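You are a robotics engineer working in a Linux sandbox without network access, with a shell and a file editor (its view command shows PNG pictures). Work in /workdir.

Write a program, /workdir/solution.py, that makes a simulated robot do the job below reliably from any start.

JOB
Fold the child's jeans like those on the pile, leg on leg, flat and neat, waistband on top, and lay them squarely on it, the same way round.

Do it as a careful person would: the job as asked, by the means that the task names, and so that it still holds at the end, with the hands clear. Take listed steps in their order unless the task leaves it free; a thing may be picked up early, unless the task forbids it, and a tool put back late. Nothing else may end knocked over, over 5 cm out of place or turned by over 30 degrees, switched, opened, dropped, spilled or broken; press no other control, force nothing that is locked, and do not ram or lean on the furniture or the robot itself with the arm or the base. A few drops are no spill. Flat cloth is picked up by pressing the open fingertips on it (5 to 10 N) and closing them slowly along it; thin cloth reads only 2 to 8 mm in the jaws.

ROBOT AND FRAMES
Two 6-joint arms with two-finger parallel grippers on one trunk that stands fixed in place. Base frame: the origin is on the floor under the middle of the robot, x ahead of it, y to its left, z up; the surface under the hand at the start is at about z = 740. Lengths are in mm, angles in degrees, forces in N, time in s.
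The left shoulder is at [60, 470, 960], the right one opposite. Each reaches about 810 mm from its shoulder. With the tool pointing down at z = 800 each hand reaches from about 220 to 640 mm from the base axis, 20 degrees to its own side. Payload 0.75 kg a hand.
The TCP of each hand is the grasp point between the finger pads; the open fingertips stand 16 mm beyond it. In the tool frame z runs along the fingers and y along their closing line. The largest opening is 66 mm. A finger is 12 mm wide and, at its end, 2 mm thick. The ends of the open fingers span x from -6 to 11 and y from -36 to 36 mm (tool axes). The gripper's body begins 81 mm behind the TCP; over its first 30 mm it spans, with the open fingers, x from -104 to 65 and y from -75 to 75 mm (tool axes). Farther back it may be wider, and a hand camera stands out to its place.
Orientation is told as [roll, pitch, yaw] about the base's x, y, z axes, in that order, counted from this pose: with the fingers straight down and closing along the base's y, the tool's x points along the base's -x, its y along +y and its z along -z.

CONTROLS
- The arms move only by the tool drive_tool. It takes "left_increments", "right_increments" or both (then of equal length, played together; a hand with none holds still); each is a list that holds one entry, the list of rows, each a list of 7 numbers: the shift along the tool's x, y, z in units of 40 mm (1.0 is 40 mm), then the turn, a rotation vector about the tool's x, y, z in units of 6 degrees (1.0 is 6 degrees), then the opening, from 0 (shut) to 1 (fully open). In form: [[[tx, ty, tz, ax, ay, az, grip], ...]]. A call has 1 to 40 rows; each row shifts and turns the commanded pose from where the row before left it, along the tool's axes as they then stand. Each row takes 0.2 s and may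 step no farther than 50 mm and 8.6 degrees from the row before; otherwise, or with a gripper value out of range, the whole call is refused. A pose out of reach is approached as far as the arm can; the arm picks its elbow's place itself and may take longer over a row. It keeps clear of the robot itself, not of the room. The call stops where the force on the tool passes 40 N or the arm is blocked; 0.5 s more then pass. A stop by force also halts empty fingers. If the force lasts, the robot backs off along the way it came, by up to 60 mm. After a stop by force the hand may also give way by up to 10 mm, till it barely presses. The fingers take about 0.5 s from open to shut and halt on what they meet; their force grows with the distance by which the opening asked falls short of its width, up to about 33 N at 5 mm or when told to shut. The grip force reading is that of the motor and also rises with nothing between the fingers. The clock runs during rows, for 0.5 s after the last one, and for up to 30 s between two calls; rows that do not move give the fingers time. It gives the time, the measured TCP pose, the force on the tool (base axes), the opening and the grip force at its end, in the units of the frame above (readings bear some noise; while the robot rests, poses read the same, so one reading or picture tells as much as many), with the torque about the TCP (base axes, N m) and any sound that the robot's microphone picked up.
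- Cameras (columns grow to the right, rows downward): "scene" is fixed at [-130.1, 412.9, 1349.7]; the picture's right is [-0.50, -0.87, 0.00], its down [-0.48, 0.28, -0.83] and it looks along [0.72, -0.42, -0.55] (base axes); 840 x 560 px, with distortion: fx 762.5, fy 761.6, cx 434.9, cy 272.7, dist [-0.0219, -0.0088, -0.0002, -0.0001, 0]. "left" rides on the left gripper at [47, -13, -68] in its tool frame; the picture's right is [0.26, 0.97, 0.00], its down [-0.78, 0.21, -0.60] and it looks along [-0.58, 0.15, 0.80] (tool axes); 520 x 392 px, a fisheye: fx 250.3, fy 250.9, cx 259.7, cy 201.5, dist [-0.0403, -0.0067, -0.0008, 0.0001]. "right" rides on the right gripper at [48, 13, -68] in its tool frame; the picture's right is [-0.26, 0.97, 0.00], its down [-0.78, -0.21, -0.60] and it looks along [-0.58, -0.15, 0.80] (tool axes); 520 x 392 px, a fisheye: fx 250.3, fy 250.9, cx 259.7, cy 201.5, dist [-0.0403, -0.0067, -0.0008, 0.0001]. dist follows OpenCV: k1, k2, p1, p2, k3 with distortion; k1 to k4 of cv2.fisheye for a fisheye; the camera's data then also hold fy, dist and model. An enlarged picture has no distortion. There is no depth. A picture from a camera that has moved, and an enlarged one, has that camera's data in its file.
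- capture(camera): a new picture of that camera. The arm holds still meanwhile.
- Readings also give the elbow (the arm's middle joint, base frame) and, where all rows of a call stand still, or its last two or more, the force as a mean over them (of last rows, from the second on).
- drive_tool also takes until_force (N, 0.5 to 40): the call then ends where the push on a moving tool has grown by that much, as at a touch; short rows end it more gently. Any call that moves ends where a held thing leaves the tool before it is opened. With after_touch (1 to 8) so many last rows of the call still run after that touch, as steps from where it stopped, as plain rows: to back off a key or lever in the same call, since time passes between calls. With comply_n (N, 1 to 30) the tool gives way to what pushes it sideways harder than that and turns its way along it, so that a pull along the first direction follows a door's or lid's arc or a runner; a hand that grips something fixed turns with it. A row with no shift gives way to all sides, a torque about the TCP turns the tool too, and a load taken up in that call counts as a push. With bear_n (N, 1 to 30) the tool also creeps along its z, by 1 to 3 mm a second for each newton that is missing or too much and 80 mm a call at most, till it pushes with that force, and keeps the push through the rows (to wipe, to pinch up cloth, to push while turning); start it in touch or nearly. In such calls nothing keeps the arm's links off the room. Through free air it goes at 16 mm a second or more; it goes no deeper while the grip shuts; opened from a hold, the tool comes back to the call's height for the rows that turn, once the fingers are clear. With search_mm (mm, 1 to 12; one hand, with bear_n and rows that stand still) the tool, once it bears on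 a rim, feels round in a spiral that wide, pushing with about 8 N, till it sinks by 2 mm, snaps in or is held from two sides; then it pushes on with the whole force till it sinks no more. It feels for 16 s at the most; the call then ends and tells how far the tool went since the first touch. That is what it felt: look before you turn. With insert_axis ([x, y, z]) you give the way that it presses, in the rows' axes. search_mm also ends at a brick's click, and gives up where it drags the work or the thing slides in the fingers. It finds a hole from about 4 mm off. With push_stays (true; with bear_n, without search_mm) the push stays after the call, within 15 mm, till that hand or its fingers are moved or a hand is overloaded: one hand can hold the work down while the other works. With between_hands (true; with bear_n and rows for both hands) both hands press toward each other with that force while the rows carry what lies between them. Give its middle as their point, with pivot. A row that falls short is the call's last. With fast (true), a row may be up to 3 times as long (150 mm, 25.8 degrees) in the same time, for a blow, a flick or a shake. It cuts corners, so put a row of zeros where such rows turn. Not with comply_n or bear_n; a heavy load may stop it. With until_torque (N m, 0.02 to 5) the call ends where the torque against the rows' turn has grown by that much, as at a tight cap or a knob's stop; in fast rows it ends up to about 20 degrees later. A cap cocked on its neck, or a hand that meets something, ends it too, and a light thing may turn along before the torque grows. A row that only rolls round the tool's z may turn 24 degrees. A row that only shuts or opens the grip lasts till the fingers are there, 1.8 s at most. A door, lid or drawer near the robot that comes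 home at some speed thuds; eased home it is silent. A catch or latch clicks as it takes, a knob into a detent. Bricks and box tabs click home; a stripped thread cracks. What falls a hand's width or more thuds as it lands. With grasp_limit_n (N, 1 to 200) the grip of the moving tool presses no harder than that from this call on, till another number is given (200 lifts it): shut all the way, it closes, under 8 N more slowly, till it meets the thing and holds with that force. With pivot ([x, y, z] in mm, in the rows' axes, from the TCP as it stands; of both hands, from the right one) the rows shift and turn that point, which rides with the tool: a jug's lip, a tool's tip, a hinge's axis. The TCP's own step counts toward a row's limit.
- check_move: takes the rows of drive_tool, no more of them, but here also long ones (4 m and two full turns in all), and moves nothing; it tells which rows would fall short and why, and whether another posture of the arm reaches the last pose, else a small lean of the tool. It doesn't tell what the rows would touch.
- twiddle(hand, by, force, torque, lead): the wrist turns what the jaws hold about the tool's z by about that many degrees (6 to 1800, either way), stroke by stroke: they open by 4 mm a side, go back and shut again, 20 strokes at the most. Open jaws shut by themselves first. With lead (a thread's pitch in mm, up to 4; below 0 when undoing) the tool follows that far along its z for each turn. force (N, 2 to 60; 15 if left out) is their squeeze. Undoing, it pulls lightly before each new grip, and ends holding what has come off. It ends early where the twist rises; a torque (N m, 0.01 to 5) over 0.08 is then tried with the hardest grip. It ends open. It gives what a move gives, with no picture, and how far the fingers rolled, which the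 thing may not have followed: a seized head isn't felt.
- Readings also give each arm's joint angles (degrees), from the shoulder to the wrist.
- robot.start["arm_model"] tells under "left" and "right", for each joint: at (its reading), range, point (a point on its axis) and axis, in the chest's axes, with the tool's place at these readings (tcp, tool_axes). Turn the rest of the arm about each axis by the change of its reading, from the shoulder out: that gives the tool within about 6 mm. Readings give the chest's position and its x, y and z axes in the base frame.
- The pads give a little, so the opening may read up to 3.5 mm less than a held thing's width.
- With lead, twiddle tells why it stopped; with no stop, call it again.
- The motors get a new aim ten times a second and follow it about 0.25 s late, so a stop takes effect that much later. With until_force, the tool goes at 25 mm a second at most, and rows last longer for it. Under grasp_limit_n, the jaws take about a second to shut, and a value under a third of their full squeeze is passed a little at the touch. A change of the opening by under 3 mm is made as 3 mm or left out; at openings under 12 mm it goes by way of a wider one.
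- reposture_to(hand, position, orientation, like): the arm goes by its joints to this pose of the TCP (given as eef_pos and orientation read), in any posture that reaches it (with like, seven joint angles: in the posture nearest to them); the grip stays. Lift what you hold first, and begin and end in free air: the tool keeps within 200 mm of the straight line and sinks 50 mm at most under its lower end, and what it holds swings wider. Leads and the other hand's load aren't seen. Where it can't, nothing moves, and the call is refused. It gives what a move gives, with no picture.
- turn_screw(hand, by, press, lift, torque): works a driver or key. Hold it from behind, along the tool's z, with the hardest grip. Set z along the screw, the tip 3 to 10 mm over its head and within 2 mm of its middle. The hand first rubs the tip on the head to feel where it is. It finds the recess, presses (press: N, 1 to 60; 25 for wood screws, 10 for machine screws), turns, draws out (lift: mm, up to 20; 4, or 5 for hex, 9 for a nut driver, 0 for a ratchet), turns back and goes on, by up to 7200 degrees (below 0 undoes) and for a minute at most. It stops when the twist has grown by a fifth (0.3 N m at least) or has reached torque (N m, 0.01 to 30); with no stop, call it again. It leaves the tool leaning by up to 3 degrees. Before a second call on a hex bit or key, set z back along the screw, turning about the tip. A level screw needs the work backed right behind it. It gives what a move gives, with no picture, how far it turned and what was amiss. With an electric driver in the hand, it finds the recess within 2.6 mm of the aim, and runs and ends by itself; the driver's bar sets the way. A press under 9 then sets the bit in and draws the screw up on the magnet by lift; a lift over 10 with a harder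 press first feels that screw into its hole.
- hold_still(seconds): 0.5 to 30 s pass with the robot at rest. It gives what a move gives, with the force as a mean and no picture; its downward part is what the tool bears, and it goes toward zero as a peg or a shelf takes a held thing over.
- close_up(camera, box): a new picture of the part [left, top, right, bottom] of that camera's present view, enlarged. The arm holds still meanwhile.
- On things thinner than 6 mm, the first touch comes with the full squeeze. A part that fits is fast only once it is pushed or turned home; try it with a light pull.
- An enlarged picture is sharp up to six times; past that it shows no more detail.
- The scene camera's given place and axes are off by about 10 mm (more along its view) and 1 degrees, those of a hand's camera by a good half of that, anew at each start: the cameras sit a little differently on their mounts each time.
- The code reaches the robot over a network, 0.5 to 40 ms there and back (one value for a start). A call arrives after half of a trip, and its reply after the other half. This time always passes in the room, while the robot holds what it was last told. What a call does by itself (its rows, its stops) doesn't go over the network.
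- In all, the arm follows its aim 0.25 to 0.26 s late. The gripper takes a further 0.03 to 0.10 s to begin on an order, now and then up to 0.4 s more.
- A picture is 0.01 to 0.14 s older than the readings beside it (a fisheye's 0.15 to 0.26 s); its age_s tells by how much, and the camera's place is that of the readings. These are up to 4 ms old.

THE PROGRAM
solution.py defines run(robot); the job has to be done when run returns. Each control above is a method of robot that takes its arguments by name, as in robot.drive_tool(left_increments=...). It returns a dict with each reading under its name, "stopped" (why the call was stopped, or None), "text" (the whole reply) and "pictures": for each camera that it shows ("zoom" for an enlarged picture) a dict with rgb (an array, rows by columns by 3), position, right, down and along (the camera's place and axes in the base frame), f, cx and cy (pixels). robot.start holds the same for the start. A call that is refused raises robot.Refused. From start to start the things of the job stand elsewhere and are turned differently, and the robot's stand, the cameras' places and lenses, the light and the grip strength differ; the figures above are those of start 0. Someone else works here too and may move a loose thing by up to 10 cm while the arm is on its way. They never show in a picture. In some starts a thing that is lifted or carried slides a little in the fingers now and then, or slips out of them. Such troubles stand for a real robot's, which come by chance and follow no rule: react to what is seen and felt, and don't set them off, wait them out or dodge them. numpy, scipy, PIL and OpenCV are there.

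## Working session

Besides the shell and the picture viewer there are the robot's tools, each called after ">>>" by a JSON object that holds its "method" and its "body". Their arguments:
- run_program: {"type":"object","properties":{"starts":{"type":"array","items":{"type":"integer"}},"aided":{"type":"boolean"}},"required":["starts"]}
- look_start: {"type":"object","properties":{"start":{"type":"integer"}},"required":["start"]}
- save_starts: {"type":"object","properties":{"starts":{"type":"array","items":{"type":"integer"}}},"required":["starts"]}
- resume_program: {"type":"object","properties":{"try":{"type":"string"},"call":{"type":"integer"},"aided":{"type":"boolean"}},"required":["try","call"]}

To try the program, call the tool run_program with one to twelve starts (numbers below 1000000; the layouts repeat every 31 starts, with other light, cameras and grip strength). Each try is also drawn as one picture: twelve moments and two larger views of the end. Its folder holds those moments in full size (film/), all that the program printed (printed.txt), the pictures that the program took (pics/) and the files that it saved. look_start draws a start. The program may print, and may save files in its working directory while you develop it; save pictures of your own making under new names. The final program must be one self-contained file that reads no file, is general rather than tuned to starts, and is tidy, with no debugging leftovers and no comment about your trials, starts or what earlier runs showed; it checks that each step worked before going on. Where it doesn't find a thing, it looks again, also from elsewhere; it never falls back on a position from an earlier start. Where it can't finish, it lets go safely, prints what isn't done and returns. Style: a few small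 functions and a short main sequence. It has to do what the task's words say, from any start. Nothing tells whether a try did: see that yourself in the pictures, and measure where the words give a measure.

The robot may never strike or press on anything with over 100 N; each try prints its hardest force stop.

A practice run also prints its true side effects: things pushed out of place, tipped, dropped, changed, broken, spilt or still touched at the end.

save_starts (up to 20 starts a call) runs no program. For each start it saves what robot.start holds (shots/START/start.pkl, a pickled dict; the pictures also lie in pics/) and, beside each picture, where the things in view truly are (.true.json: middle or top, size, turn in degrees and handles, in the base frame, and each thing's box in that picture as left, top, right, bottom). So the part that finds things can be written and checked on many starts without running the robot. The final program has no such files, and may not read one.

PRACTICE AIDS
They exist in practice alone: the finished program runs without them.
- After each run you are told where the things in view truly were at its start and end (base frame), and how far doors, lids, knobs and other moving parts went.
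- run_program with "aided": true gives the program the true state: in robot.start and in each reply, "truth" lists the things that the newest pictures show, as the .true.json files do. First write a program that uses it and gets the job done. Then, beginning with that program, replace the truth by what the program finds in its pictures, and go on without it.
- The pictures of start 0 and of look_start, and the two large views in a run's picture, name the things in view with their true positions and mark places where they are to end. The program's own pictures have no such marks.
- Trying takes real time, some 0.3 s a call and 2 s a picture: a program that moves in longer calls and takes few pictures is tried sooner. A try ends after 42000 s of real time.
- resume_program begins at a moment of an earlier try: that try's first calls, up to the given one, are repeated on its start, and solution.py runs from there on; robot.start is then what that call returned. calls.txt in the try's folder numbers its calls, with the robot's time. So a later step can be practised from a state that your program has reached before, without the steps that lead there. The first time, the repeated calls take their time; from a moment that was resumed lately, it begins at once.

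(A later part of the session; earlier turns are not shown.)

```bash
cd /workdir/dev; cat head.py core.py
```

```text
"""Fold a pair of child's jeans leg on leg and in thirds, and lay them squarely on the pile.

The hands' cameras first look over the table, which also shows how far the arms are off their readings.
The far leg is turned onto the near one, the hems are folded over the knees and the waist over both.
The packet is then lifted by its waistband end and laid down along the pile.
Lengths are in mm, angles in degrees, forces in N.
"""
import copy
from contextlib import suppress

import cv2
import numpy as np
from scipy import ndimage
from scipy.linalg import block_diag
from scipy.spatial.transform import Rotation
from scipy.stats import siegelslopes

HANDS = ("left", "right")
TABLE = 740.0
UP = np.array([0.0, 0.0, 1.0])
FINGERS_DOWN = np.diag([-1.0, 1.0, -1.0])
TIP = np.array([3.0, 0.0, 16.0])  # between the fingertips, in the tool frame
TIP_CORNERS = np.array([[8.0, -33.0, 16.0], [8.0, 33.0, 16.0]])  # as a hand's camera sees them
WRIST_TO_TIP = 216.0
MOST_STRETCH = 580.0
HALF_OPENING = 33.0
# Spread of the unknown errors: six joint zeros, then the camera's turn and shift on its mount.
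ERROR_SPREAD = np.r_[np.radians([1.5, 1.5, 1.5, 4, 2, 6, 0.7, 0.7, 0.7]), 5, 5, 5]
PICTURE_SPREAD = np.r_[np.radians([0.4, 0.4, 0.4]), 1.2, 1.2, 1.2]


class Trouble(Exception):
    """A step that could not be done."""


def check(condition, complaint):
    if not condition:
        raise Trouble(complaint)


# ---------------------------------------------------------------- geometry

def vec(*values):
    return np.array(values, float)


def turn(rotation_vector):
    return Rotation.from_rotvec(rotation_vector).as_matrix()


def turn_between(a, b):
    return Rotation.from_matrix(b @ a.T).as_rotvec()


def heading(direction):
    return np.degrees(np.arctan2(direction[1], direction[0]))


def bearing(degrees):
    return vec(np.cos(np.radians(degrees)), np.sin(np.radians(degrees)), 0)


def tool(yaw, lean=0.0, toward=0.0):
    """The tool turned by yaw, its fingers swung out of the vertical by lean toward a heading."""
    return turn(np.radians(lean) * bearing(toward - 90)) @ turn(np.radians(yaw) * UP) @ FINGERS_DOWN


def yaw_of(axes):
    return heading(-axes[:, 0])


def joint_motions(model, angles, point):
    """How each joint turns and moves a point on the tool (6 x 6), and the tool's pose."""
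    rotation, shift, columns = np.eye(3), np.zeros(3), []
    for axis, place, zero, angle in zip(model["axis"], model["point"], model["at"], angles):
        if any(axis):
            axis, place = rotation @ axis, rotation @ place + shift
            columns.append(np.r_[axis, np.cross(axis, point - model["chest"] - place)])
            step = turn(axis * np.radians(angle - zero))
            rotation, shift = step @ rotation, step @ (shift - place) + place
    pose = rotation @ model["tcp"] + shift + model["chest"], rotation @ np.transpose(model["tool_axes"])
    return np.transpose(columns), pose


# ---------------------------------------------------------------- arms

class Arms:
    """Both arms, moved and read by the true place of their fingertips."""

    def __init__(self, robot):
        self.robot, self.reply = robot, robot.start
        chest = vec(*self.reply["chest position"])
        self.model = {h: dict(robot.start["arm_model"][h], chest=chest) for h in HANDS}
        self.errors = {h: np.zeros(12) for h in HANDS}
        self.proven = False  # whether a pinch has borne out these errors
        self.grip = {h: 1.0 for h in HANDS}
        self.woods = {h: [] for h in HANDS}
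        self.home = {h: self.reading(h) for h in HANDS}
        self.command, self.goal = dict(self.home), {h: self.pose(h) for h in HANDS}

    def reading(self, hand):
        tilt = Rotation.from_euler("xyz", self.reply[hand + "_orientation"], degrees=True)
        return vec(*self.reply[hand + "_eef_pos"]), tilt.as_matrix() @ FINGERS_DOWN

    def angles(self, hand):
        return vec(*self.reply[hand + "_joint angles"])

    def width(self, hand):
        return self.reply[hand + "_width"]

    def pose(self, hand):
        tcp, axes = self.reading(hand)
        error = joint_motions(self.model[hand], self.angles(hand), tcp)[0] @ self.errors[hand][:6]
        axes = turn(error[:3]) @ axes
        return tcp + error[3:] + axes @ TIP, axes

    def from_shoulder(self, hand, point):
        return point - self.model[hand]["point"][1] - self.model[hand]["chest"]

    def stretch(self, hand, tip, axes):
        """Distance from the shoulder to the wrist."""
        return np.linalg.norm(self.from_shoulder(hand, tip - WRIST_TO_TIP * axes[:, 2]))

    def reachable(self, hand, tip, axes):
        """The pose, with the wrist leaned off the robot's body or toward its shoulder as far as needed."""
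        axes = turn(np.radians(np.clip(0.8 * (245 - tip[0]), 0, 30) * (tip[2] < TABLE + 120)) * bearing(90)) @ axes
        step = turn(np.radians(1) * bearing(heading(self.from_shoulder(hand, tip)) - 90))
        for _ in range(80):
            if self.stretch(hand, tip, axes) > MOST_STRETCH:
                axes = step @ axes
        return tip, axes

    def correct(self, errors):
        """Take newly measured errors of the arms into account."""
        before = {h: self.pose(h) for h in HANDS}
        self.errors = errors
        for hand, (was_at, was_held) in before.items():
            (at, held), (tip, axes) = self.pose(hand), self.goal[hand]
            self.goal[hand] = tip + at - was_at, held @ was_held.T @ axes

    def commands_for(self, hand, poses):
        """The TCP commands that bring the fingertips truly to these successive poses."""
        angles, commands = self.angles(hand), []
        moving = [any(axis) for axis in self.model[hand]["axis"]]
        weights = vec(200, 200, 200, 1, 1, 1)
        for tip, axes in poses:
            tcp = tip - axes @ TIP
            for _ in range(3):
                motions, (at, held) = joint_motions(self.model[hand], angles, tcp)
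                error = motions @ self.errors[hand][:6]
                miss = (np.r_[turn_between(held, axes), tcp - at] - error) * weights
                scaled = motions * weights[:, None]
                angles[moving] += np.degrees(np.linalg.solve(scaled.T @ scaled + 200 * np.eye(6), scaled.T @ miss))
            commands.append((tcp - error[3:], turn(-error[:3]) @ axes))
        return commands

    def follow(self, paths, grips=None, **options):
        """Drive each hand through its list of (tip, axes), one a row."""
        openings = {h: np.linspace(self.grip[h], (grips or {}).get(h, self.grip[h]), len(paths[h]) + 1) for h in paths}
        self.grip.update(grips or {})
        commands = {h: [self.command[h]] + self.commands_for(h, path) for h, path in paths.items()}
        rows = {h: [] for h in paths}
        for i in range(len(next(iter(paths.values())))):
            steps = {h: (c[i + 1][0] - c[i][0], turn_between(c[i][1], c[i + 1][1])) for h, c in commands.items()}
            parts = int(max(max(np.linalg.norm(s) / 49, np.linalg.norm(t) / 0.148) for s, t in steps.values())) + 1
            for hand, (shift, spin) in steps.items():
                for part in range(parts):
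                    axes = turn(spin * part / parts) @ commands[hand][i][1]
                    row = np.r_[shift @ axes / 40, np.degrees(spin) @ axes / 6] / parts
                    rows[hand].append([*map(float, row), float(openings[hand][i + 1])])
        for hand, path in paths.items():
            self.command[hand], self.goal[hand] = commands[hand][-1], path[-1]
        for first in range(0, len(next(iter(rows.values()))), 40):
            batch = {h + "_increments": [r[first:first + 40]] for h, r in rows.items()}
            self.reply = self.robot.drive_tool(**batch, **options)
            if self.reply["stopped"] or "out of reach" in self.reply["text"]:
                for hand in paths:
                    self.command[hand], self.goal[hand] = self.reading(hand), self.pose(hand)
            check(not self.reply["stopped"], f"a move was stopped ({self.reply['stopped']})")

    def move(self, goals, step=45.0, grips=None, **options):
        """Go straight through each hand's (tip, axes), or list of them, at step mm a row."""
        ways = {h: [self.goal[h]] + (g if isinstance(g, list) else [g]) for h, g in goals.items()}
        paths = {h: [] for h in goals}
        for i in range(1, len(next(iter(ways.values())))):
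            legs = {h: (w[i][0] - w[i - 1][0], turn_between(w[i - 1][1], w[i][1])) for h, w in ways.items()}
            count = int(max(max(np.linalg.norm(s) / step, np.linalg.norm(t) / 0.135) for s, t in legs.values())) + 1
            for hand, (shift, spin) in legs.items():
                tip, axes = ways[hand][i - 1]
                paths[hand] += [(tip + shift * k / count, turn(spin * k / count) @ axes) for k in range(1, count + 1)]
        self.follow(paths, grips, **options)

    def shift(self, shifts, **options):
        self.move({h: (self.goal[h][0] + s, self.goal[h][1]) for h, s in shifts.items()}, **options)

    def settle(self, goals):
        """Take out what the soft joints have left between the hands and their goals."""
        trims = {}
        for hand, (tip, axes) in goals.items():
            at, held = self.pose(hand)
            trims[hand] = self.goal[hand][0] + tip - at, axes @ held.T @ self.goal[hand][1]
        self.move(trims)

    def go_home(self, hand):
        """Back to the starting posture, which also makes the commanded pose known again after a stop."""
        place, tilt, angles = (self.robot.start[hand + name] for name in ("_eef_pos", "_orientation", "_joint angles"))
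        self.reply = self.robot.reposture_to(hand=hand, position=place, orientation=tilt, like=angles)
        self.command[hand], self.goal[hand] = self.home[hand], self.pose(hand)

    def set_grip(self, grips, **options):
        self.follow({h: [self.goal[h]] for h in grips}, grips, **options)

    def picture(self, hand):
        """A picture of a hand's camera, with how the arm's errors move that camera."""
        picture = self.robot.capture(camera=hand)["pictures"][hand]
        tcp, axes = self.reading(hand)
        joints = joint_motions(self.model[hand], self.angles(hand), picture["position"])[0]
        picture.update(hand=hand, tool=(tcp, axes), motions=np.hstack([joints, block_diag(axes, axes)]))
        picture["error"] = picture["motions"] @ self.errors[hand]
        self.woods[hand].append(wood_colour(picture))
        picture["wood"] = np.median(self.woods[hand], axis=0)
        picture["layers"] = colour_layers(picture)
        return picture


# ---------------------------------------------------------------- cameras

def light_and_blueness(picture):
    smooth = cv2.GaussianBlur(picture["rgb"].astype(np.float32) + 4, (0, 0), 1)
    return smooth.mean(axis=2), np.log(smooth[..., 2] / smooth[..., 0])


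def wood_colour(picture):
    """The brightness and blueness of the bare table in a picture."""
    table = project(picture, grid(range(280, 740, 10), range(-480, 520, 10), TABLE), picture["error"])
    light, blueness = (ndimage.map_coordinates(layer, table.T[::-1], order=0) for layer in light_and_blueness(picture))
    bright = np.percentile(light[light > 20], 80)
    return bright, np.percentile(blueness[light > bright / 2], 20)


def colour_layers(picture):
    """Per pixel: how much it is denim, its log brightness, and whether it is clear of the dark robot."""
    (light, blueness), (wood_light, wood_blueness) = light_and_blueness(picture), picture["wood"]
    denim = np.clip((blueness - wood_blueness - 0.12) / 0.3, 0, 1)
    clear = cv2.erode((light > 0.46 * wood_light).astype(np.uint8), np.ones((5, 5), np.uint8))
    return np.dstack([denim, np.log(picture["rgb"].mean(axis=2) + 4), clear]).astype(np.float32)


def project(picture, points, error):
    """Pixels of points in a fisheye picture whose camera is off by error (turn, shift)."""
    axes = turn(error[:3]) @ np.transpose([picture["right"], picture["down"], picture["along"]])
    x, y, z = np.moveaxis((points - picture["position"] - error[3:]) @ axes, -1, 0)
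    radius = np.hypot(x, y) + 1e-9
    angle = np.minimum(np.arctan2(radius, z), 1.3)
    scale = angle * np.polyval([*picture["dist"][::-1], 1], angle ** 2) / radius
    return np.stack([picture["cx"] + picture["f"] * x * scale, picture["cy"] + picture["fy"] * y * scale], -1)


def sample(picture, points):
    """The picture's layers at a grid of points, and the rays to them."""
    pixels = project(picture, points, picture["error"]).astype(np.float32)
    layers = cv2.remap(picture["layers"], pixels[..., 0], pixels[..., 1], cv2.INTER_LINEAR)
    return layers, points - picture["position"] - picture["error"][3:]


def grid(xs, ys, z):
    x, y = np.meshgrid(xs, ys, indexing="ij")
    return np.stack([x, y, np.full(x.shape, float(z))], -1)


def fingertip_pixels(pictures, expected):
    """The corners of the two dark fingertips, which stay put while the scene changes."""
    light = np.percentile([p["rgb"].mean(axis=2) for p in pictures], 70, axis=0)
    found = []
    for (u, v), inward in zip(expected.astype(int) - 50, (0.6, -0.6)):
        window = light[v:v + 120, u:u + 100]
        dark = window < np.percentile(window, [2, 70]).mean()
        _, labels, stats, _ = cv2.connectedComponentsWithStats(dark.astype(np.uint8))
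        rows, columns = np.nonzero(labels == 1 + np.argmax(stats[1:, cv2.CC_STAT_AREA]))
        corner = np.argmax(inward * columns - rows)
        found.append([u + columns[corner], v + rows[corner]])
    return np.array(found, float)


def errors_from_fingertips(pictures):
    """Mean and covariance of a hand's errors once its camera has seen the fingertips."""
    picture, (tcp, axes) = pictures[0], pictures[0]["tool"]
    corners, mount = tcp + TIP_CORNERS @ axes.T, picture["motions"] * (np.arange(12) >= 6)
    seen = fingertip_pixels(pictures, project(picture, corners, np.zeros(6))).ravel()
    mean, prior = np.zeros(12), np.diag(ERROR_SPREAD ** 2)
    for _ in range(3):
        pixels = [project(picture, corners, mount @ (mean + 1e-4 * d)).ravel() for d in np.eye(13, 12, -1)]
        slope = np.transpose(pixels[1:] - pixels[0]) / 1e-4
        gain = prior @ slope.T @ np.linalg.inv(slope @ prior @ slope.T + 2.0 * np.eye(4))
        mean = gain @ (seen - pixels[0] + slope @ mean)
    return mean, prior - gain @ slope @ prior


def table_pattern(picture, points, spacing, blur):
    """Outline and grain of the table as one picture shows them: values, weights, slopes by camera error."""
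    layers, rays = sample(picture, points)
    steep = -rays[..., 2] / np.linalg.norm(rays, axis=-1)
    seen = ((layers[..., 2] > 0.99) & (steep > 0.35)).astype(np.float32)

    def smooth(layer, size):
        total, weight = (cv2.GaussianBlur(part, (0, 0), size / spacing) for part in (layer * seen, seen))
        return total / (weight + 1e-3)

    grain = smooth(layers[..., 1], max(blur / 2, 2)) - smooth(layers[..., 1], 2 * blur + 4)
    values = np.dstack([smooth(layers[..., 0], blur), 6 * grain * (blur < 10)])
    weights = seen * np.clip(2 * cv2.GaussianBlur(seen, (0, 0), blur / spacing) - 1, 0, 1) ** 2 * steep ** 2
    gx, gy = np.gradient(values, spacing, axis=(0, 1))
    slope = np.stack([gx, gy, -(gx * rays[..., :1] + gy * rays[..., 1:2]) / rays[..., 2:]], -1)
    slopes = -np.concatenate([np.cross(rays[:, :, None], slope), slope], -1)
    return values.ravel(), np.repeat(weights.ravel(), 2), slopes.reshape(-1, 6)


def align(pictures, covariance, blurs):
    """Shift the pictures' camera errors till they agree on the table; return how far each still differs."""
    start = np.concatenate([p["error"] for p in pictures])
    errors, stiffness = start.copy(), np.linalg.inv(covariance)
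    for blur in blurs:
        spacing = min(8, max(3, blur * 0.7))
        points = grid(np.arange(200, 760, spacing), np.arange(-230, 560, spacing), TABLE + 5)
        values, weights, slopes = map(np.array, zip(*(table_pattern(p, points, spacing, blur) for p in pictures)))
        differences = values - np.average(values, 0, weights + 1e-9)
        shared = weights * (weights.sum(0) > weights + 0.05)
        misfit = np.sqrt((shared * differences ** 2).sum(1) / (shared.sum(1) + 1e-9))
        weights = weights / (1 + (differences / 0.15) ** 2) * 25 * (spacing / blur) ** 2 + 1e-9
        differences = values - np.average(values, 0, weights)
        weighted = slopes * weights[..., None]
        common = np.hstack(weighted) / np.sqrt(weights.sum(0))[:, None]
        normal = block_diag(*(weighted.transpose(0, 2, 1) @ slopes)) - common.T @ common
        pull = np.einsum("npk,np->nk", weighted, differences).ravel()
        errors -= np.linalg.solve(normal + stiffness, pull + stiffness @ (errors - start))
        for picture, error in zip(pictures, errors.reshape(-1, 6)):
            picture["error"] = error.copy()
    return misfit


def calibrate(pictures):
    """Each hand's errors from pictures of the same table, and how far the pictures still differ."""
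    priors = [errors_from_fingertips([p for p in pictures if p["hand"] == h]) for h in HANDS]
    mean, spread = np.concatenate([m for m, _ in priors]), block_diag(*(c for _, c in priors))
    motions = np.vstack([np.hstack([p["motions"] * (p["hand"] == h) for h in HANDS]) for p in pictures])
    covariance = motions @ spread @ motions.T + np.diag(np.tile(PICTURE_SPREAD ** 2, len(pictures)))
    for picture, error in zip(pictures, (motions @ mean).reshape(-1, 6)):
        picture["error"] = error
    misfit = align(pictures, covariance, [30] * 3 + [14] * 3 + [6] * 4 + [3] * 4)
    found = np.concatenate([p["error"] for p in pictures]) - motions @ mean
    mean = mean + spread @ motions.T @ np.linalg.solve(covariance, found)
    return dict(zip(HANDS, mean.reshape(2, 12))), misfit


def top_view(pictures, points):
    """Denim share, log brightness and coverage at a grid of points, from the steepest clear views."""
    total, cover = 0, 1e-9
    for picture in pictures:
        layers, rays = sample(picture, points)
        weight = (layers[..., 2] > 0.99) * (rays[..., 2] / np.linalg.norm(rays, axis=-1)) ** 8
        total, cover = total + layers[..., :2] * weight[..., None], cover + weight
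    return total[..., 0] / cover, total[..., 1] / cover, cover > 1e-3
```

```bash
cd /workdir/dev; cat see.py; cat dbg.py; cat e0.py; cat build.sh final.sh
```

```text
# ---------------------------------------------------------------- finding the cloth

PILE_TOP = TABLE + 52
CELL = 2.5


def sides(u, v):
    """Slice by slice along u: where the slice is, and its least and greatest v."""
    slices = np.round((u - u.min()) / 5).astype(int)
    filled = np.unique(slices)
    return u.min() + 5 * filled, ndimage.minimum(v, slices, filled), ndimage.maximum(v, slices, filled)


def slant(u, v):
    """The angle of the line on which most of the points lie."""
    near = np.abs(v - np.polyval(siegelslopes(v, u), u)) < 5
    return np.degrees(np.arctan(np.polyfit(u[near], v[near], 1)[0]))


class Outline:
    """Cloth seen from above, with axes of its own: u along it from its first end, v leftward from its middle."""

    def __init__(self, points, direction, guide=0.5, skip=0.0):
        """Square up to the right side (guide 0) or the middle line (0.5), leaving out a first share."""
        self.points = points = points * [1, 1, 0]
        for _ in range(3):
            u, right, left = sides(points @ bearing(direction), points @ bearing(direction + 90))
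            first = int(skip * len(u))
            direction += slant(u[first:], (right + guide * (left - right))[first:])
        self.direction, self.along, self.across = direction, bearing(direction), bearing(direction + 90)
        _, right, left = sides(points @ self.along, points @ self.across)
        _, start, end = sides(points @ self.across, points @ self.along)
        (right, start), (left, end) = [[np.percentile(side, share) for side in pair]
                                       for pair, share in (((right, start), 20), ((left, end), 80))]
        self.origin = start * self.along + (right + left) / 2 * self.across
        self.length, self.width = end - start, left - right

    def at(self, u, v, z=0.0):
        return self.origin + u * self.along + v * self.across + (TABLE + z) * UP

    def middle(self):
        return self.at(self.length / 2, 0)

    def place_of(self, point):
        return (point - self.origin) @ self.along, (point - self.origin) @ self.across

    def placed(self, origin, direction):
        """The same outline moved to another origin and direction."""
        moved = copy.copy(self)
        moved.origin, moved.direction = origin * [1, 1, 0], direction
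        moved.along, moved.across = bearing(direction), bearing(direction + 90)
        moved.points = moved.origin + np.transpose(self.place_of(self.points)) @ [moved.along, moved.across]
        return moved

    def to_edge(self, point, outward):
        """How far the cloth goes on from a point toward a heading."""
        offsets = self.points - point
        return np.max(offsets[np.abs(offsets @ bearing(outward + 90)) < 3] @ bearing(outward), initial=0)

    def middle_at(self, u):
        """The middle of the cloth across, at u."""
        along, across = self.place_of(self.points)
        return np.mean(across[np.abs(along - u) < 8])


def denim_patches(pictures, z, least_width, without=None):
    """The points of each patch of denim at height z that is nowhere narrower than least_width."""
    points = grid(np.arange(160, 790, CELL), np.arange(-600, 600, CELL), z)
    gaps = ndimage.label(top_view(pictures, points)[0] <= 0.5)[0]
    denim = (gaps == 0) | (np.bincount(gaps.ravel())[gaps] * CELL ** 2 < 12000)  # small gaps are shadows
    if without:
        u, v = without.place_of(points)
        denim &= (np.abs(u - without.length / 2) > without.length / 2 + 6) | (np.abs(v) > without.width / 2 + 6)
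    radius = least_width / 2 / CELL
    cores, count = ndimage.label(ndimage.distance_transform_edt(denim) > radius)
    patches = [points[denim & (ndimage.distance_transform_edt(cores != n + 1) < 1.45 * radius)] for n in range(count)]
    return [patch for patch in patches if len(patch) * CELL ** 2 > 20000]


def waistband_mark(pictures, pile):
    """How much more the seams of a waistband show near the pile's last end than near its first."""
    u, v, z = np.split(grid(np.arange(8, pile.length - 8), np.linspace(-0.1, 0.3, 30) * pile.width, PILE_TOP), 3, -1)
    light = top_view(pictures, pile.at(u, v, z - TABLE))[1]
    lines = np.median(np.abs(ndimage.gaussian_filter(light, 1.5) - ndimage.gaussian_filter(light, (5, 1.5))), axis=1)
    return lines[-40:].max() / (lines[:40].max() + 1e-9)


def find_pile(pictures):
    """The pile's top, with u running away from the robot."""
    patches = [patch for patch in denim_patches(pictures, PILE_TOP, 135) if len(patch) * CELL ** 2 < 70000]
    check(patches, "I see no pile")
    points = min(patches, key=lambda patch: patch[:, 1].mean())
    _, size, angle = cv2.minAreaRect(points[:, :2].astype(np.float32))
    return Outline(points, (angle + 90 * (size[0] < size[1]) + 90) % 180 - 90)


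def find_wall(pictures):
    """The y of the dark gap between the table and the wall on its left."""
    ys = np.arange(600, 760, 2.0)
    _, light, covered = top_view(pictures, grid(np.arange(280, 560, 5), ys, TABLE))
    return ys[np.argmin(np.median(np.where(covered, light, np.inf), axis=0))]


def find_jeans(pictures, pile, direction):
    """The jeans on the table, however far they are folded, with u running about toward a heading."""
    def points_at(height):
        patches = denim_patches(pictures, TABLE + height, 20, without=pile)
        check(patches, "I don't see the jeans")
        return max(patches, key=len)

    rough = Outline(points_at(12), direction)
    if rough.width > 1.5 * pile.width:
        return Outline(points_at(6), rough.direction)
    if rough.length > 1.5 * pile.length:
        return Outline(rough.points, rough.direction, guide=0, skip=0.4)
    return Outline(points_at(22), rough.direction)


def legs_apart(jeans):
    """Whether the outline is whole at its first end and split in two toward its last."""
    u, v = jeans.place_of(jeans.points)
    return jeans.width > 280 and np.mean(u[np.abs(v) < 15]) < 0.3 * jeans.length


def size_gap(a, b):
    return max(abs(a.length - b.length), abs(a.width - b.width))


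def bare_share(picture, cloth):
    """How much of the cloth's outline near the camera shows the table instead."""
    layers, rays = sample(picture, cloth.points[None, ::4] + (TABLE + 6) * UP)
    near = (layers[..., 2] > 0.99) & (np.linalg.norm(rays[..., :2], axis=-1) < 220)
    return np.sum(near & (layers[..., 0] < 0.5)) / (np.sum(near) + 1)


# ================================================================ dev harness
import pickle, traceback, time
np.set_printoptions(suppress=True, linewidth=250, precision=1)
SAVE = {"pics": [], "marks": {}, "seen": []}
def log(*a):
    with open('log.txt', 'a') as f: print(*[round(float(x), 1) if isinstance(x, (float, np.floating)) else x for x in a], file=f)
def note(*a): log('  >', *a)
def seen(name, o):
    SAVE['seen'].append((name, SAVE.get('tag'), dict(o.__dict__)))
    log('  > SEEN', name, 'origin', o.origin[:2], 'dir', o.direction, 'L', o.length, 'W', o.width)
class Proxy:
    def __init__(s, robot):
        s.r = robot; s.start = robot.start; s.Refused = robot.Refused; s.things = {}; s.n = 0; s.last_drive = 0; s.note(robot.start)
    def note(s, rep):
        tr = rep.get('truth')
        if tr:
            for t in (tr['things'] if isinstance(tr, dict) else tr):
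                if t['name'] == 'folded jeans' and t['centre'][2] < 770: continue
                old = s.things.get(t['name']); s.things[t['name']] = t
                if t['name'] == 'folded jeans' and (old is None or np.abs(np.array(old['centre']) - t['centre']).max() > 1.5): log('      truth pile', t['centre'], t['yaw'])
                if t['name'] == 'small jeans' and (old is None or np.abs(np.array(old['own_corners']) - t['own_corners']).max() > 1.5):
                    log('      truth own', np.array(t['own_corners']).astype(int).tolist(), 'box', np.array(t['corners']).astype(int)[:, :2].tolist(), 'top', t['top_z'], 'neck', t.get('neck'))
    def __getattr__(s, name):
        def call(**kw):
            rep = getattr(s.r, name)(**kw); s.n += 1; s.note(rep); s.last_drive = s.n if name == 'drive_tool' else s.last_drive; return rep
        return call
_follow, _picture = Arms.follow, Arms.picture
def follow(self, paths, grips=None, **options):
    want = {h: p[-1] for h, p in paths.items()}
    try: _follow(self, paths, grips, **options)
    finally: report(self, want)
def report(self, want):
    r = self.reply
    for h, (tip, axes) in want.items():
        at, held = self.pose(h)
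        log(f"#{self.robot.n} t={r['t']:.1f} {h[0]} goal={tip.round().astype(int).tolist()} off={(at-tip).round().astype(int).tolist()} ang={np.degrees(np.linalg.norm(turn_between(axes,held))):.0f} F={np.round(r[h+'_wrist_force']).astype(int).tolist()} w={r[h+'_width']}")
    for l in r['text'].split('\n'):
        if l and not l.startswith(('left_', 'right_', 'chest', 't:', 'left joints', 'right joints', 'stops so far', 'hardest press')): log('   !!', l[:260])
def picture(self, hand):
    p = _picture(self, hand); p['tag'] = SAVE.get('tag', ''); p['t'] = self.reply['t']; p['truth'] = dict(self.robot.things); p['tip'] = self.pose(hand); SAVE['pics'].append(p); SAVE['errors'] = self.errors; return p
Arms.follow, Arms.picture = follow, picture
_init = Arms.__init__
def init(self, robot):
    _init(self, robot); ARMS.append(self); SAVE['arm_model'] = robot.start['arm_model']
Arms.__init__, ARMS = init, []
def tag(name):
    SAVE['tag'] = name; log('==', name)
    if ARMS:
        a = ARMS[-1]
        SAVE.setdefault('states', {})[name] = dict(call=a.robot.last_drive, command=dict(a.command), goal=dict(a.goal), grip=dict(a.grip), tcp={h: a.reading(h)[0] for h in HANDS}, seen={n: o for n, t, o in SAVE['seen']})
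def scene(arms, box=None):
    rep = arms.robot.close_up(camera='scene', box=box) if box else arms.robot.capture(camera='scene')
    SAVE.setdefault('scenes', []).append((SAVE.get('tag'), cv2.imencode('.jpg', next(iter(rep['pictures'].values()))['rgb'])[1]))
main = run
def run(robot):
    key = robot.start['left_eef_pos'][0], robot.start['right_eef_pos'][0]
    start = KEYS.get(key); globals().update(VAR.get(start, {})); log('start', start, VAR.get(start))
    try:
        main(Proxy(robot))
    except Exception:
        log(traceback.format_exc())
    for p in SAVE['pics']: p.pop('layers', None); p['jpg'] = cv2.imencode('.jpg', p.pop('rgb'), [1, 96])[1]
    pickle.dump(SAVE, open('log.pkl', 'wb'))
INJECT = None
VAR = {}
def once(name):
    global INJECT
    if INJECT == name:
        INJECT = None; log('INJECTED', name); return True
#!/bin/bash
# build.sh eN [state] -> solution.py
cd /workdir; python3 - > dev/keys.py <<'P'
import glob,pickle
K={}
for f in glob.glob('shots/*/start.pkl'):
    s=pickle.load(open(f,'rb')); K[(s['left_eef_pos'][0],s['right_eef_pos'][0])]=int(f.split('/')[1])
print('\nKEYS =',K)
P
cat dev/core.py dev/see.py dev/job.py dev/dbg.py dev/keys.py ${2:+dev/state.py} dev/$1.py > solution.py; python3 -c "import solution" && echo built; date
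#!/bin/bash
cd /workdir; cat dev/head.py dev/core.py dev/see.py dev/job.py | grep -v '# dev$' > solution.py; python3 -c "import solution" && echo built; wc -l solution.py; awk 'length>120{print FILENAME": "FNR": "length}' solution.py; date
```

```bash
cd /workdir; sed -n '/== waist/,/== survey/p' runs/038_start224/log.txt | head -40; echo; for d in runs/03[678]_start*; do [ -f $d/log.txt ] && echo $d $(grep -E "scooped" $d/log.txt | awk '{print $2, $4, $5, "sw", $7, "w", $9 " |"}'); done
```

```text
== waist
#49 t=55.0 l goal=[300, 410, 790] off=[0, -6, 5] ang=1 F=[-4, -3, 4] w=66.0
  > edge miss -0.5 bare% 0.8
#51 t=55.7 l goal=[301, 410, 779] off=[0, -5, 6] ang=1 F=[-3, -2, 4] w=66.0
#52 t=56.5 l goal=[300, 409, 767] off=[0, -5, 7] ang=1 F=[-2, -2, 4] w=66.0
#53 t=57.2 l goal=[300, 409, 765] off=[1, -5, 6] ang=1 F=[-3, -1, 4] w=66.0
#54 t=57.9 l goal=[300, 409, 763] off=[1, -5, 6] ang=1 F=[-4, -2, 6] w=65.8
#55 t=58.6 l goal=[300, 409, 762] off=[1, -4, 7] ang=1 F=[-6, 3, 10] w=65.0
#56 t=60.3 l goal=[305, 374, 767] off=[6, 19, 2] ang=2 F=[0, -2, 1] w=65.8
   !! stopped in row 6 (left hand): the force on the tool passed its limit at 40 N (the readings are from after the stop); the commanded pose is now the measured one
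  > TROUBLE a move was stopped (stopped in row 6 (left hand): the force on the tool passed its limit at 40 N (the readings are from after the stop); the commanded pose is now the measured one)
== back off
#57 t=61.0 l goal=[311, 393, 769] off=[0, 0, 0] ang=0 F=[0, -1, 1] w=65.8
#57 t=61.0 r goal=[344, -138, 1010] off=[0, 0, 2] ang=1 F=[-1, -2, -2] w=66.0
#58 t=62.3 l goal=[311, 393, 859] off=[0, 2, -4] ang=1 F=[4, 1, -4] w=66.0
#58 t=62.3 r goal=[344, -138, 1100] off=[1, 1, -9] ang=1 F=[-2, -2, -3] w=66.0
== survey
== waist
#91 t=96.9 l goal=[299, 410, 790] off=[-4, -4, 0] ang=1 F=[-3, -2, 4] w=66.0
  > edge miss -0.5 bare% 0.4
#93 t=97.7 l goal=[304, 407, 784] off=[-5, -2, 0] ang=1 F=[-3, -1, 3] w=66.0
#94 t=98.4 l goal=[305, 405, 773] off=[-4, -2, 0] ang=1 F=[-3, 0, 3] w=66.0
#95 t=99.1 l goal=[305, 405, 771] off=[-3, -1, 0] ang=1 F=[-3, -1, 4] w=66.0
#96 t=99.9 l goal=[305, 405, 769] off=[-3, -1, 0] ang=1 F=[-6, 0, 7] w=65.5
      truth own [[281, -251, 748], [286, -229, 761], [246, 394, 767], [244, 393, 747]] box [[388, -233], [358, 412], [244, 393], [281, -251]] top 770.0 neck [354.0, 410.0, 745.0]
#97 t=101.6 l goal=[309, 371, 773] off=[1, 2, -3] ang=1 F=[3, 3, -2] w=66.0
      truth own [[281, -251, 748], [286, -229, 761], [246, 388, 778], [248, 392, 751]] box [[388, -233], [351, 409], [248, 392], [281, -251]] top 788.0 neck [344.0, 407.0, 759.0]
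#98 t=102.8 l goal=[309, 371, 773] off=[0, -1, -4] ang=1 F=[2, 2, 0] w=4.6
  > left scooped 44.6 29.3 swerve 0.0 w 4.6
  > room 47.5
      truth own [[284, -136, 748], [288, -115, 761], [248, 480, 798], [243, 505, 765]] box [[391, -118], [345, 520], [243, 505], [284, -136]] top 798.0 neck [345.0, 520.0, 771.0]
#100 t=106.2 l goal=[312, 489, 776] off=[-4, -3, -8] ang=2 F=[4, -1, -3] w=4.6
== hem
#101 t=107.9 r goal=[302, -59, 1010] off=[2, 0, -20] ang=3 F=[6, 8, 2] w=66.0
#103 t=109.9 r goal=[339, -83, 1010] off=[0, 1, -21] ang=3 F=[5, 7, 2] w=66.0
  > SEEN end of strip origin [266.4 573.5] dir -82.0 L 698.5 W 165.7
  > moved by 3.3 0.4 turn -0.1
#105 t=113.8 r goal=[333, -118, 790] off=[-4, -2, -3] ang=1 F=[-2, -1, 2] w=66.0
  > edge miss 4.5 bare% 3.2
#107 t=114.6 r goal=[337, -115, 787] off=[-4, -4, -5] ang=1 F=[-3, -2, 2] w=66.0

runs/036_start170 left 46.2 30.2 sw 0.0 w 4.2 | right 604.8 -33.8 sw 0.0 w 3.4 | right 181.7 1.1 sw 0.0 w 12.8 |
runs/036_start179 left 44.5 27.5 sw -20.0 w 4.4 | right 605.7 -34.5 sw 4.0 w 3.4 | right 180.0 0.9 sw 0.0 w 12.8 |
runs/036_start188 left 42.0 28.7 sw 0.0 w 4.3 | right 606.6 -32.3 sw 0.0 w 3.1 | right 178.5 1.8 sw 0.0 w 13.7 |
runs/036_start189 left 41.7 24.1 sw 0.0 w 4.6 | right 609.2 -33.0 sw 0.0 w 3.5 | right 182.7 0.8 sw 0.0 w 13.3 |
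runs/036_start197 left 45.0 31.6 sw 0.0 w 4.4 | right 607.7 -33.8 sw 0.0 w 3.3 | right 182.7 5.3 sw 0.0 w 12.1 |
runs/036_start199 left 45.8 27.0 sw -10.0 w 4.6 | right 595.9 -36.0 sw 0.0 w 3.4 | right 183.3 1.4 sw 0.0 w 14.8 |
runs/036_start200 left 43.3 24.1 sw -22.0 w 4.2 | right 602.9 -31.7 sw 0.0 w 3.2 | right 179.4 3.7 sw 0.0 w 12.6 |
runs/036_start201 left 46.1 23.5 sw 0.0 w 4.4 | right 607.6 -28.5 sw 0.0 w 3.2 | right 187.8 3.5 sw 0.0 w 13.6 |
runs/036_start206 left 43.7 25.4 sw 0.0 w 4.6 | right 604.7 -26.3 sw 0.0 w 3.4 | right 181.7 5.2 sw 0.0 w 12.2 |
runs/036_start210 left 42.0 21.3 sw -22.0 w 5.7 | right 610.2 -24.1 sw 6.0 w 3.3 | right 181.6 6.0 sw 0.0 w 12.6 |
runs/036_start219 left 43.3 7.0 sw 0.0 w 1.9 | left 35.5 20.8 sw -28.0 w 4.4 | right 608.7 -26.8 sw 0.0 w 3.3 | right 182.7 7.7 sw 0.0 w 12.9 |
runs/036_start232 left 44.7 25.1 sw 0.0 w 4.6 | right 608.7 -32.0 sw 0.0 w 3.4 | right 182.6 3.7 sw 0.0 w 12.2 |
runs/038_start2042 left 37.8 24.6 sw -32.0 w 4.3 | right 606.2 -31.9 sw 16.0 w 3.5 | right 181.0 -3.0 sw 0.0 w 13.7 |
runs/038_start224 left 44.6 29.3 sw 0.0 w 4.6 | right 605.9 -31.4 sw 0.0 w 3.6 | right 183.0 3.4 sw 0.0 w 13.9 |
runs/038_start229 left 38.3 29.3 sw -26.0 w 5.3 | right 603.7 -30.3 sw 24.0 w 3.3 | right 177.5 2.0 sw 0.0 w 13.0 |
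runs/038_start231 left 39.9 21.7 sw -26.0 w 6.6 | right 602.0 -29.6 sw 0.0 w 3.3 | right 183.1 -0.0 sw 0.0 w 13.2 |
runs/038_start233 left 43.0 25.4 sw 0.0 w 4.3 | right 605.7 -32.5 sw 0.0 w 3.3 | right 182.1 3.0 sw 0.0 w 13.3 |
runs/038_start235 left 42.2 25.8 sw 0.0 w 4.5 | right 610.9 -27.3 sw 18.0 w 4.6 | right 174.3 3.3 sw 0.0 w 13.7 |
runs/038_start238 left 35.9 24.0 sw -30.0 w 4.2 | right 604.7 -31.8 sw 0.0 w 3.4 | right 179.9 -2.1 sw 0.0 w 13.7 |
runs/038_start241 left 42.3 21.2 sw -22.0 w 4.8 | right 607.2 -26.6 sw 6.0 w 3.4 | right 179.6 0.8 sw 0.0 w 14.3 |
runs/038_start242 left 44.8 27.0 sw 0.0 w 4.6 | right 610.8 -35.0 sw 0.0 w 3.5 | right 184.7 -1.2 sw 0.0 w 14.3 |
runs/038_start244 left 35.1 26.1 sw -32.0 w 5.1 | right 604.0 -34.6 sw 18.0 w 3.4 | right 181.5 3.0 sw 0.0 w 12.6 |
runs/038_start250 left 43.8 8.1 sw 0.0 w 1.9 | left 35.9 24.3 sw -30.0 w 5.8 | right 605.0 -34.7 sw 0.0 w 3.5 | right 184.8 -5.8 sw 0.0 w 13.1 |
runs/038_start275 left 36.1 31.7 sw -32.0 w 5.6 | right 603.1 -44.1 sw 18.0 w 3.6 | right 180.6 1.9 sw 0.0 w 13.2 |
```

```bash
cd /workdir; cat dev/slide.py; cat dev/hp.py; cat dev/hemfold.py; cat dev/flap.py; ls runs | awk -F_ '{print $1}' | sort | uniq -c | tail -22
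```

```text
from show import *
import re
for run in sys.argv[1].split(','):
  for d in sorted(glob.glob(f'/workdir/runs/{run}_*'),key=lambda d:int(d.split('start')[-1])):
    try: S=pickle.load(open(d+'/log.pkl','rb'))
    except Exception: continue
    g=lambda t:[p for p in S['pics'] if p['tag']==t and 'small jeans' in p.get('truth',{})]
    if not g('strip'): continue
    A=np.array(g('pinch1')[0]['truth']['small jeans']['own_corners']); B=np.array(g('strip')[0]['truth']['small jeans']['own_corners'])
    log=open(d+'/log.txt').read(); held=re.findall(r'> (left|right) held (\S+) (\S+) slant (\S+) lean (\S+)',log)[:2]
    s=int(d.split('start')[-1]); print(run,s,'L%02d'%(s%31),'near hem moved',(B[0]-A[0])[:2].astype(int),'near waist',(B[3]-A[3])[:2].astype(int),'far waist z',A[2][2],'spread',round(np.linalg.norm(A[0]-A[1])),[h[3:] for h in held],'room' if 'room' in {p['tag'] for p in S['pics']} else '')
from show import *
ims=[]
for n in sys.argv[3:]:
    S=load('/workdir/runs/'+n.replace('_','_start'))
    for t in sys.argv[1].split(','):
        t,i=t.split(':'); p=[p for p in S['pics'] if p['tag']==t][int(i)]
        im=np.clip(p['rgb']*(185/np.percentile(p['rgb'],92)),0,255).astype(np.uint8); cv2.putText(im,f'{n} {t}:{i}',(5,20),0,.6,(255,255,0),2); ims.append(im)
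sheet(ims,int(sys.argv[2]))
# hemfold.py RUNS : where the hems land after the second fold, against the scoop's swerve
from show import *
import re
rows=[];ims=[]
for run in sys.argv[1].split(','):
  for d in sorted(glob.glob(f'/workdir/runs/{run}_*'),key=lambda d:int(d.split('start')[-1])):
    try: S=pickle.load(open(d+'/log.pkl','rb'))
    except Exception: continue
    txt=open(d+'/log.txt').read()
    if '== fold2' not in txt or '== fold3' not in txt: continue
    m=re.findall(r'right scooped (\S+) (\S+) swerve (\S+) w (\S+)',txt[:txt.index('== fold2')])[-1]
    E0=[o for n,t,o in S['seen'] if n=='end of strip' and t=='hem'][-1]; E=[o for n,t,o in S['seen'] if n=='end of strip' and t=='doubled'][-1]
    hs=[p for p in S['pics'] if p['tag']=='hem'][-2:]; f2=[p for p in S['pics'] if p['tag']=='fold2'][-1]; ds=[p for p in S['pics'] if p['tag']=='doubled']
    O=lambda p:np.array(p['truth']['small jeans']['own_corners'])
    fr=lambda o,q:np.array([(q-o['origin'])@o['along'],(q-o['origin'])@o['across']])
    s=int(d.split('start')[-1])
    # frame of the body of the strip from the truth: lower waist corner and neck
    J=ds[-1]['truth']['small jeans']; N=np.array(J['neck']); W=O(ds[-1])[3]; a=heading(N-W)-90
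    T=dict(origin=N*[1,1,0],along=bearing(a),across=bearing(a+90))
    rows.append([float(m[2]),E0['direction'],float(m[1]),*fr(E0,O(hs[0])[0]),*fr(E0,O(hs[1])[0]),fr(E0,hs[1]['tip'][0])[1],yaw_of(hs[1]['tip'][1]),yaw_of(f2['tip'][1]),*(O(f2)[0]-f2['tip'][0])[:2],*(O(ds[-1])[0]-O(f2)[0])[:2],E['direction'],E['width'],*fr(E,O(ds[-1])[0]),*fr(E,O(ds[-1])[1]),int(run),s,s%31])
    if len(sys.argv)>2 and abs(float(m[2]))%360>=float(sys.argv[2]):
        for p in ds: p['rgb']=cv2.imdecode(p.pop('jpg'),1)
        c=E['origin']+E['along']*E['length']*0.7
        ims.append((rows[-1][0],rgbview(ds,TABLE+18,(c[0]-130,c[0]+130,c[1]-170,c[1]+170),1.2,label=f'{run} {s} L{s%31} sw {m[2]}')))
R=np.array(rows,float); R=R[np.lexsort((R[:,1],R[:,0]))]
print('swerve dir heldv | hem0 before(u,v) after(u,v) tipv | yaw0 yaw1 | hem0-tip | drelease | Edir EW hem0(u,v) hem1(u,v) | run start L'); np.set_printoptions(threshold=100000,linewidth=220); print(R.round().astype(int))
if ims: sheet([i for _,i in sorted(ims,key=lambda t:t[0])],6)
# flap.py RUNS [pic]: how far the hem flap stands over the strip's near edge after the second fold
from show import *
import re
exec(open('see.py').read())
rows=[];ims=[]
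for run in sys.argv[1].split(','):
  for d in sorted(glob.glob(f'/workdir/runs/{run}_*'),key=lambda d:int(d.split('start')[-1])):
    try: S=pickle.load(open(d+'/log.pkl','rb'))
    except Exception: continue
    txt=open(d+'/log.txt').read()
    if '== doubled' not in txt or '== fold2' not in txt: continue
    m=re.findall(r'right scooped (\S+) (\S+) swerve (\S+) w (\S+)',txt[:txt.index('== fold2')])[-1]; ml=re.findall(r'left scooped (\S+) (\S+) swerve (\S+) w (\S+)',txt[:txt.index('== fold2')])[-1]
    E0=[o for n,t,o in S['seen'] if n=='end of strip' and t=='hem'][-1]; E=[o for n,t,o in S['seen'] if n=='end of strip' and t=='doubled'][-1]
    ds=[p for p in S['pics'] if p['tag']=='doubled'][-2:]
    for p in ds: p['rgb']=cv2.imdecode(p.pop('jpg'),1); prep(p)
    P=max(denim_patches(ds,TABLE+16,20),key=lambda q:len(q)*(q[:,1].mean()>-100)); u=(P-E['origin'])@E['along']; v=(P-E['origin'])@E['across']; L=np.percentile(u,99.7); u=L-u
    H=np.array(ds[-1]['truth']['small jeans']['own_corners'][0]); hu=L-(H-E['origin'])@E['along']
    e=lambda a,b:np.percentile(v[(u>a)&(u<b)],0.5)
    knee,body=e(12,30),e(225,255); flap=min(e(a,a+8) for a in range(70,200,4)); line=knee+(body-knee)*120/220
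    s=int(d.split('start')[-1]); rows.append([float(m[2]),float(ml[2]),E0['direction'],float(m[1]),float(ml[1]),E['direction'],hu,knee,body,flap,line-flap,int(run),s,s%31])
    if len(sys.argv)>2:
        c=E['origin']+E['along']*E['length']*0.7
        ims.append((rows[-1][0],rgbview(ds,TABLE+16,(c[0]-130,c[0]+130,c[1]-170,c[1]+170),0.8,label=f'{run} {s} L{s%31} sw {m[2]} over {line-flap:.0f}')))
R=np.array(rows,float); R=R[np.lexsort((R[:,2],R[:,0]))]
print('swerveR swerveL dir heldv waistv Edir hem_u knee body flap OVER run start L'); np.set_printoptions(threshold=100000,linewidth=220); print(R.round().astype(int)); print('over',R[:,10].mean(),R[:,10].std())
if ims: sheet([i for _,i in sorted(ims,key=lambda t:t[0])],4)
X=np.c_[np.ones(len(R)),R[:,0],R[:,1],R[:,2]+90,R[:,3]+32]; c=np.linalg.lstsq(X,R[:,10],rcond=None)[0]; res=R[:,10]-X@c
print('fit 1,swR,swL,dir,heldv',np.round(c,2).tolist(),'se',np.round(np.sqrt(np.diag(np.linalg.inv(X.T@X)))*res.std(),2).tolist(),'res',res.std())
     12 016
      1 017
      1 018
      1 019
      4 020
     12 021
     12 022
     12 023
     12 024
     10 025
     12 026
     12 027
     12 028
     12 029
     12 030
     12 032
     12 033
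     12 034
     12 035
     12 036
     12 037
     12 038
```

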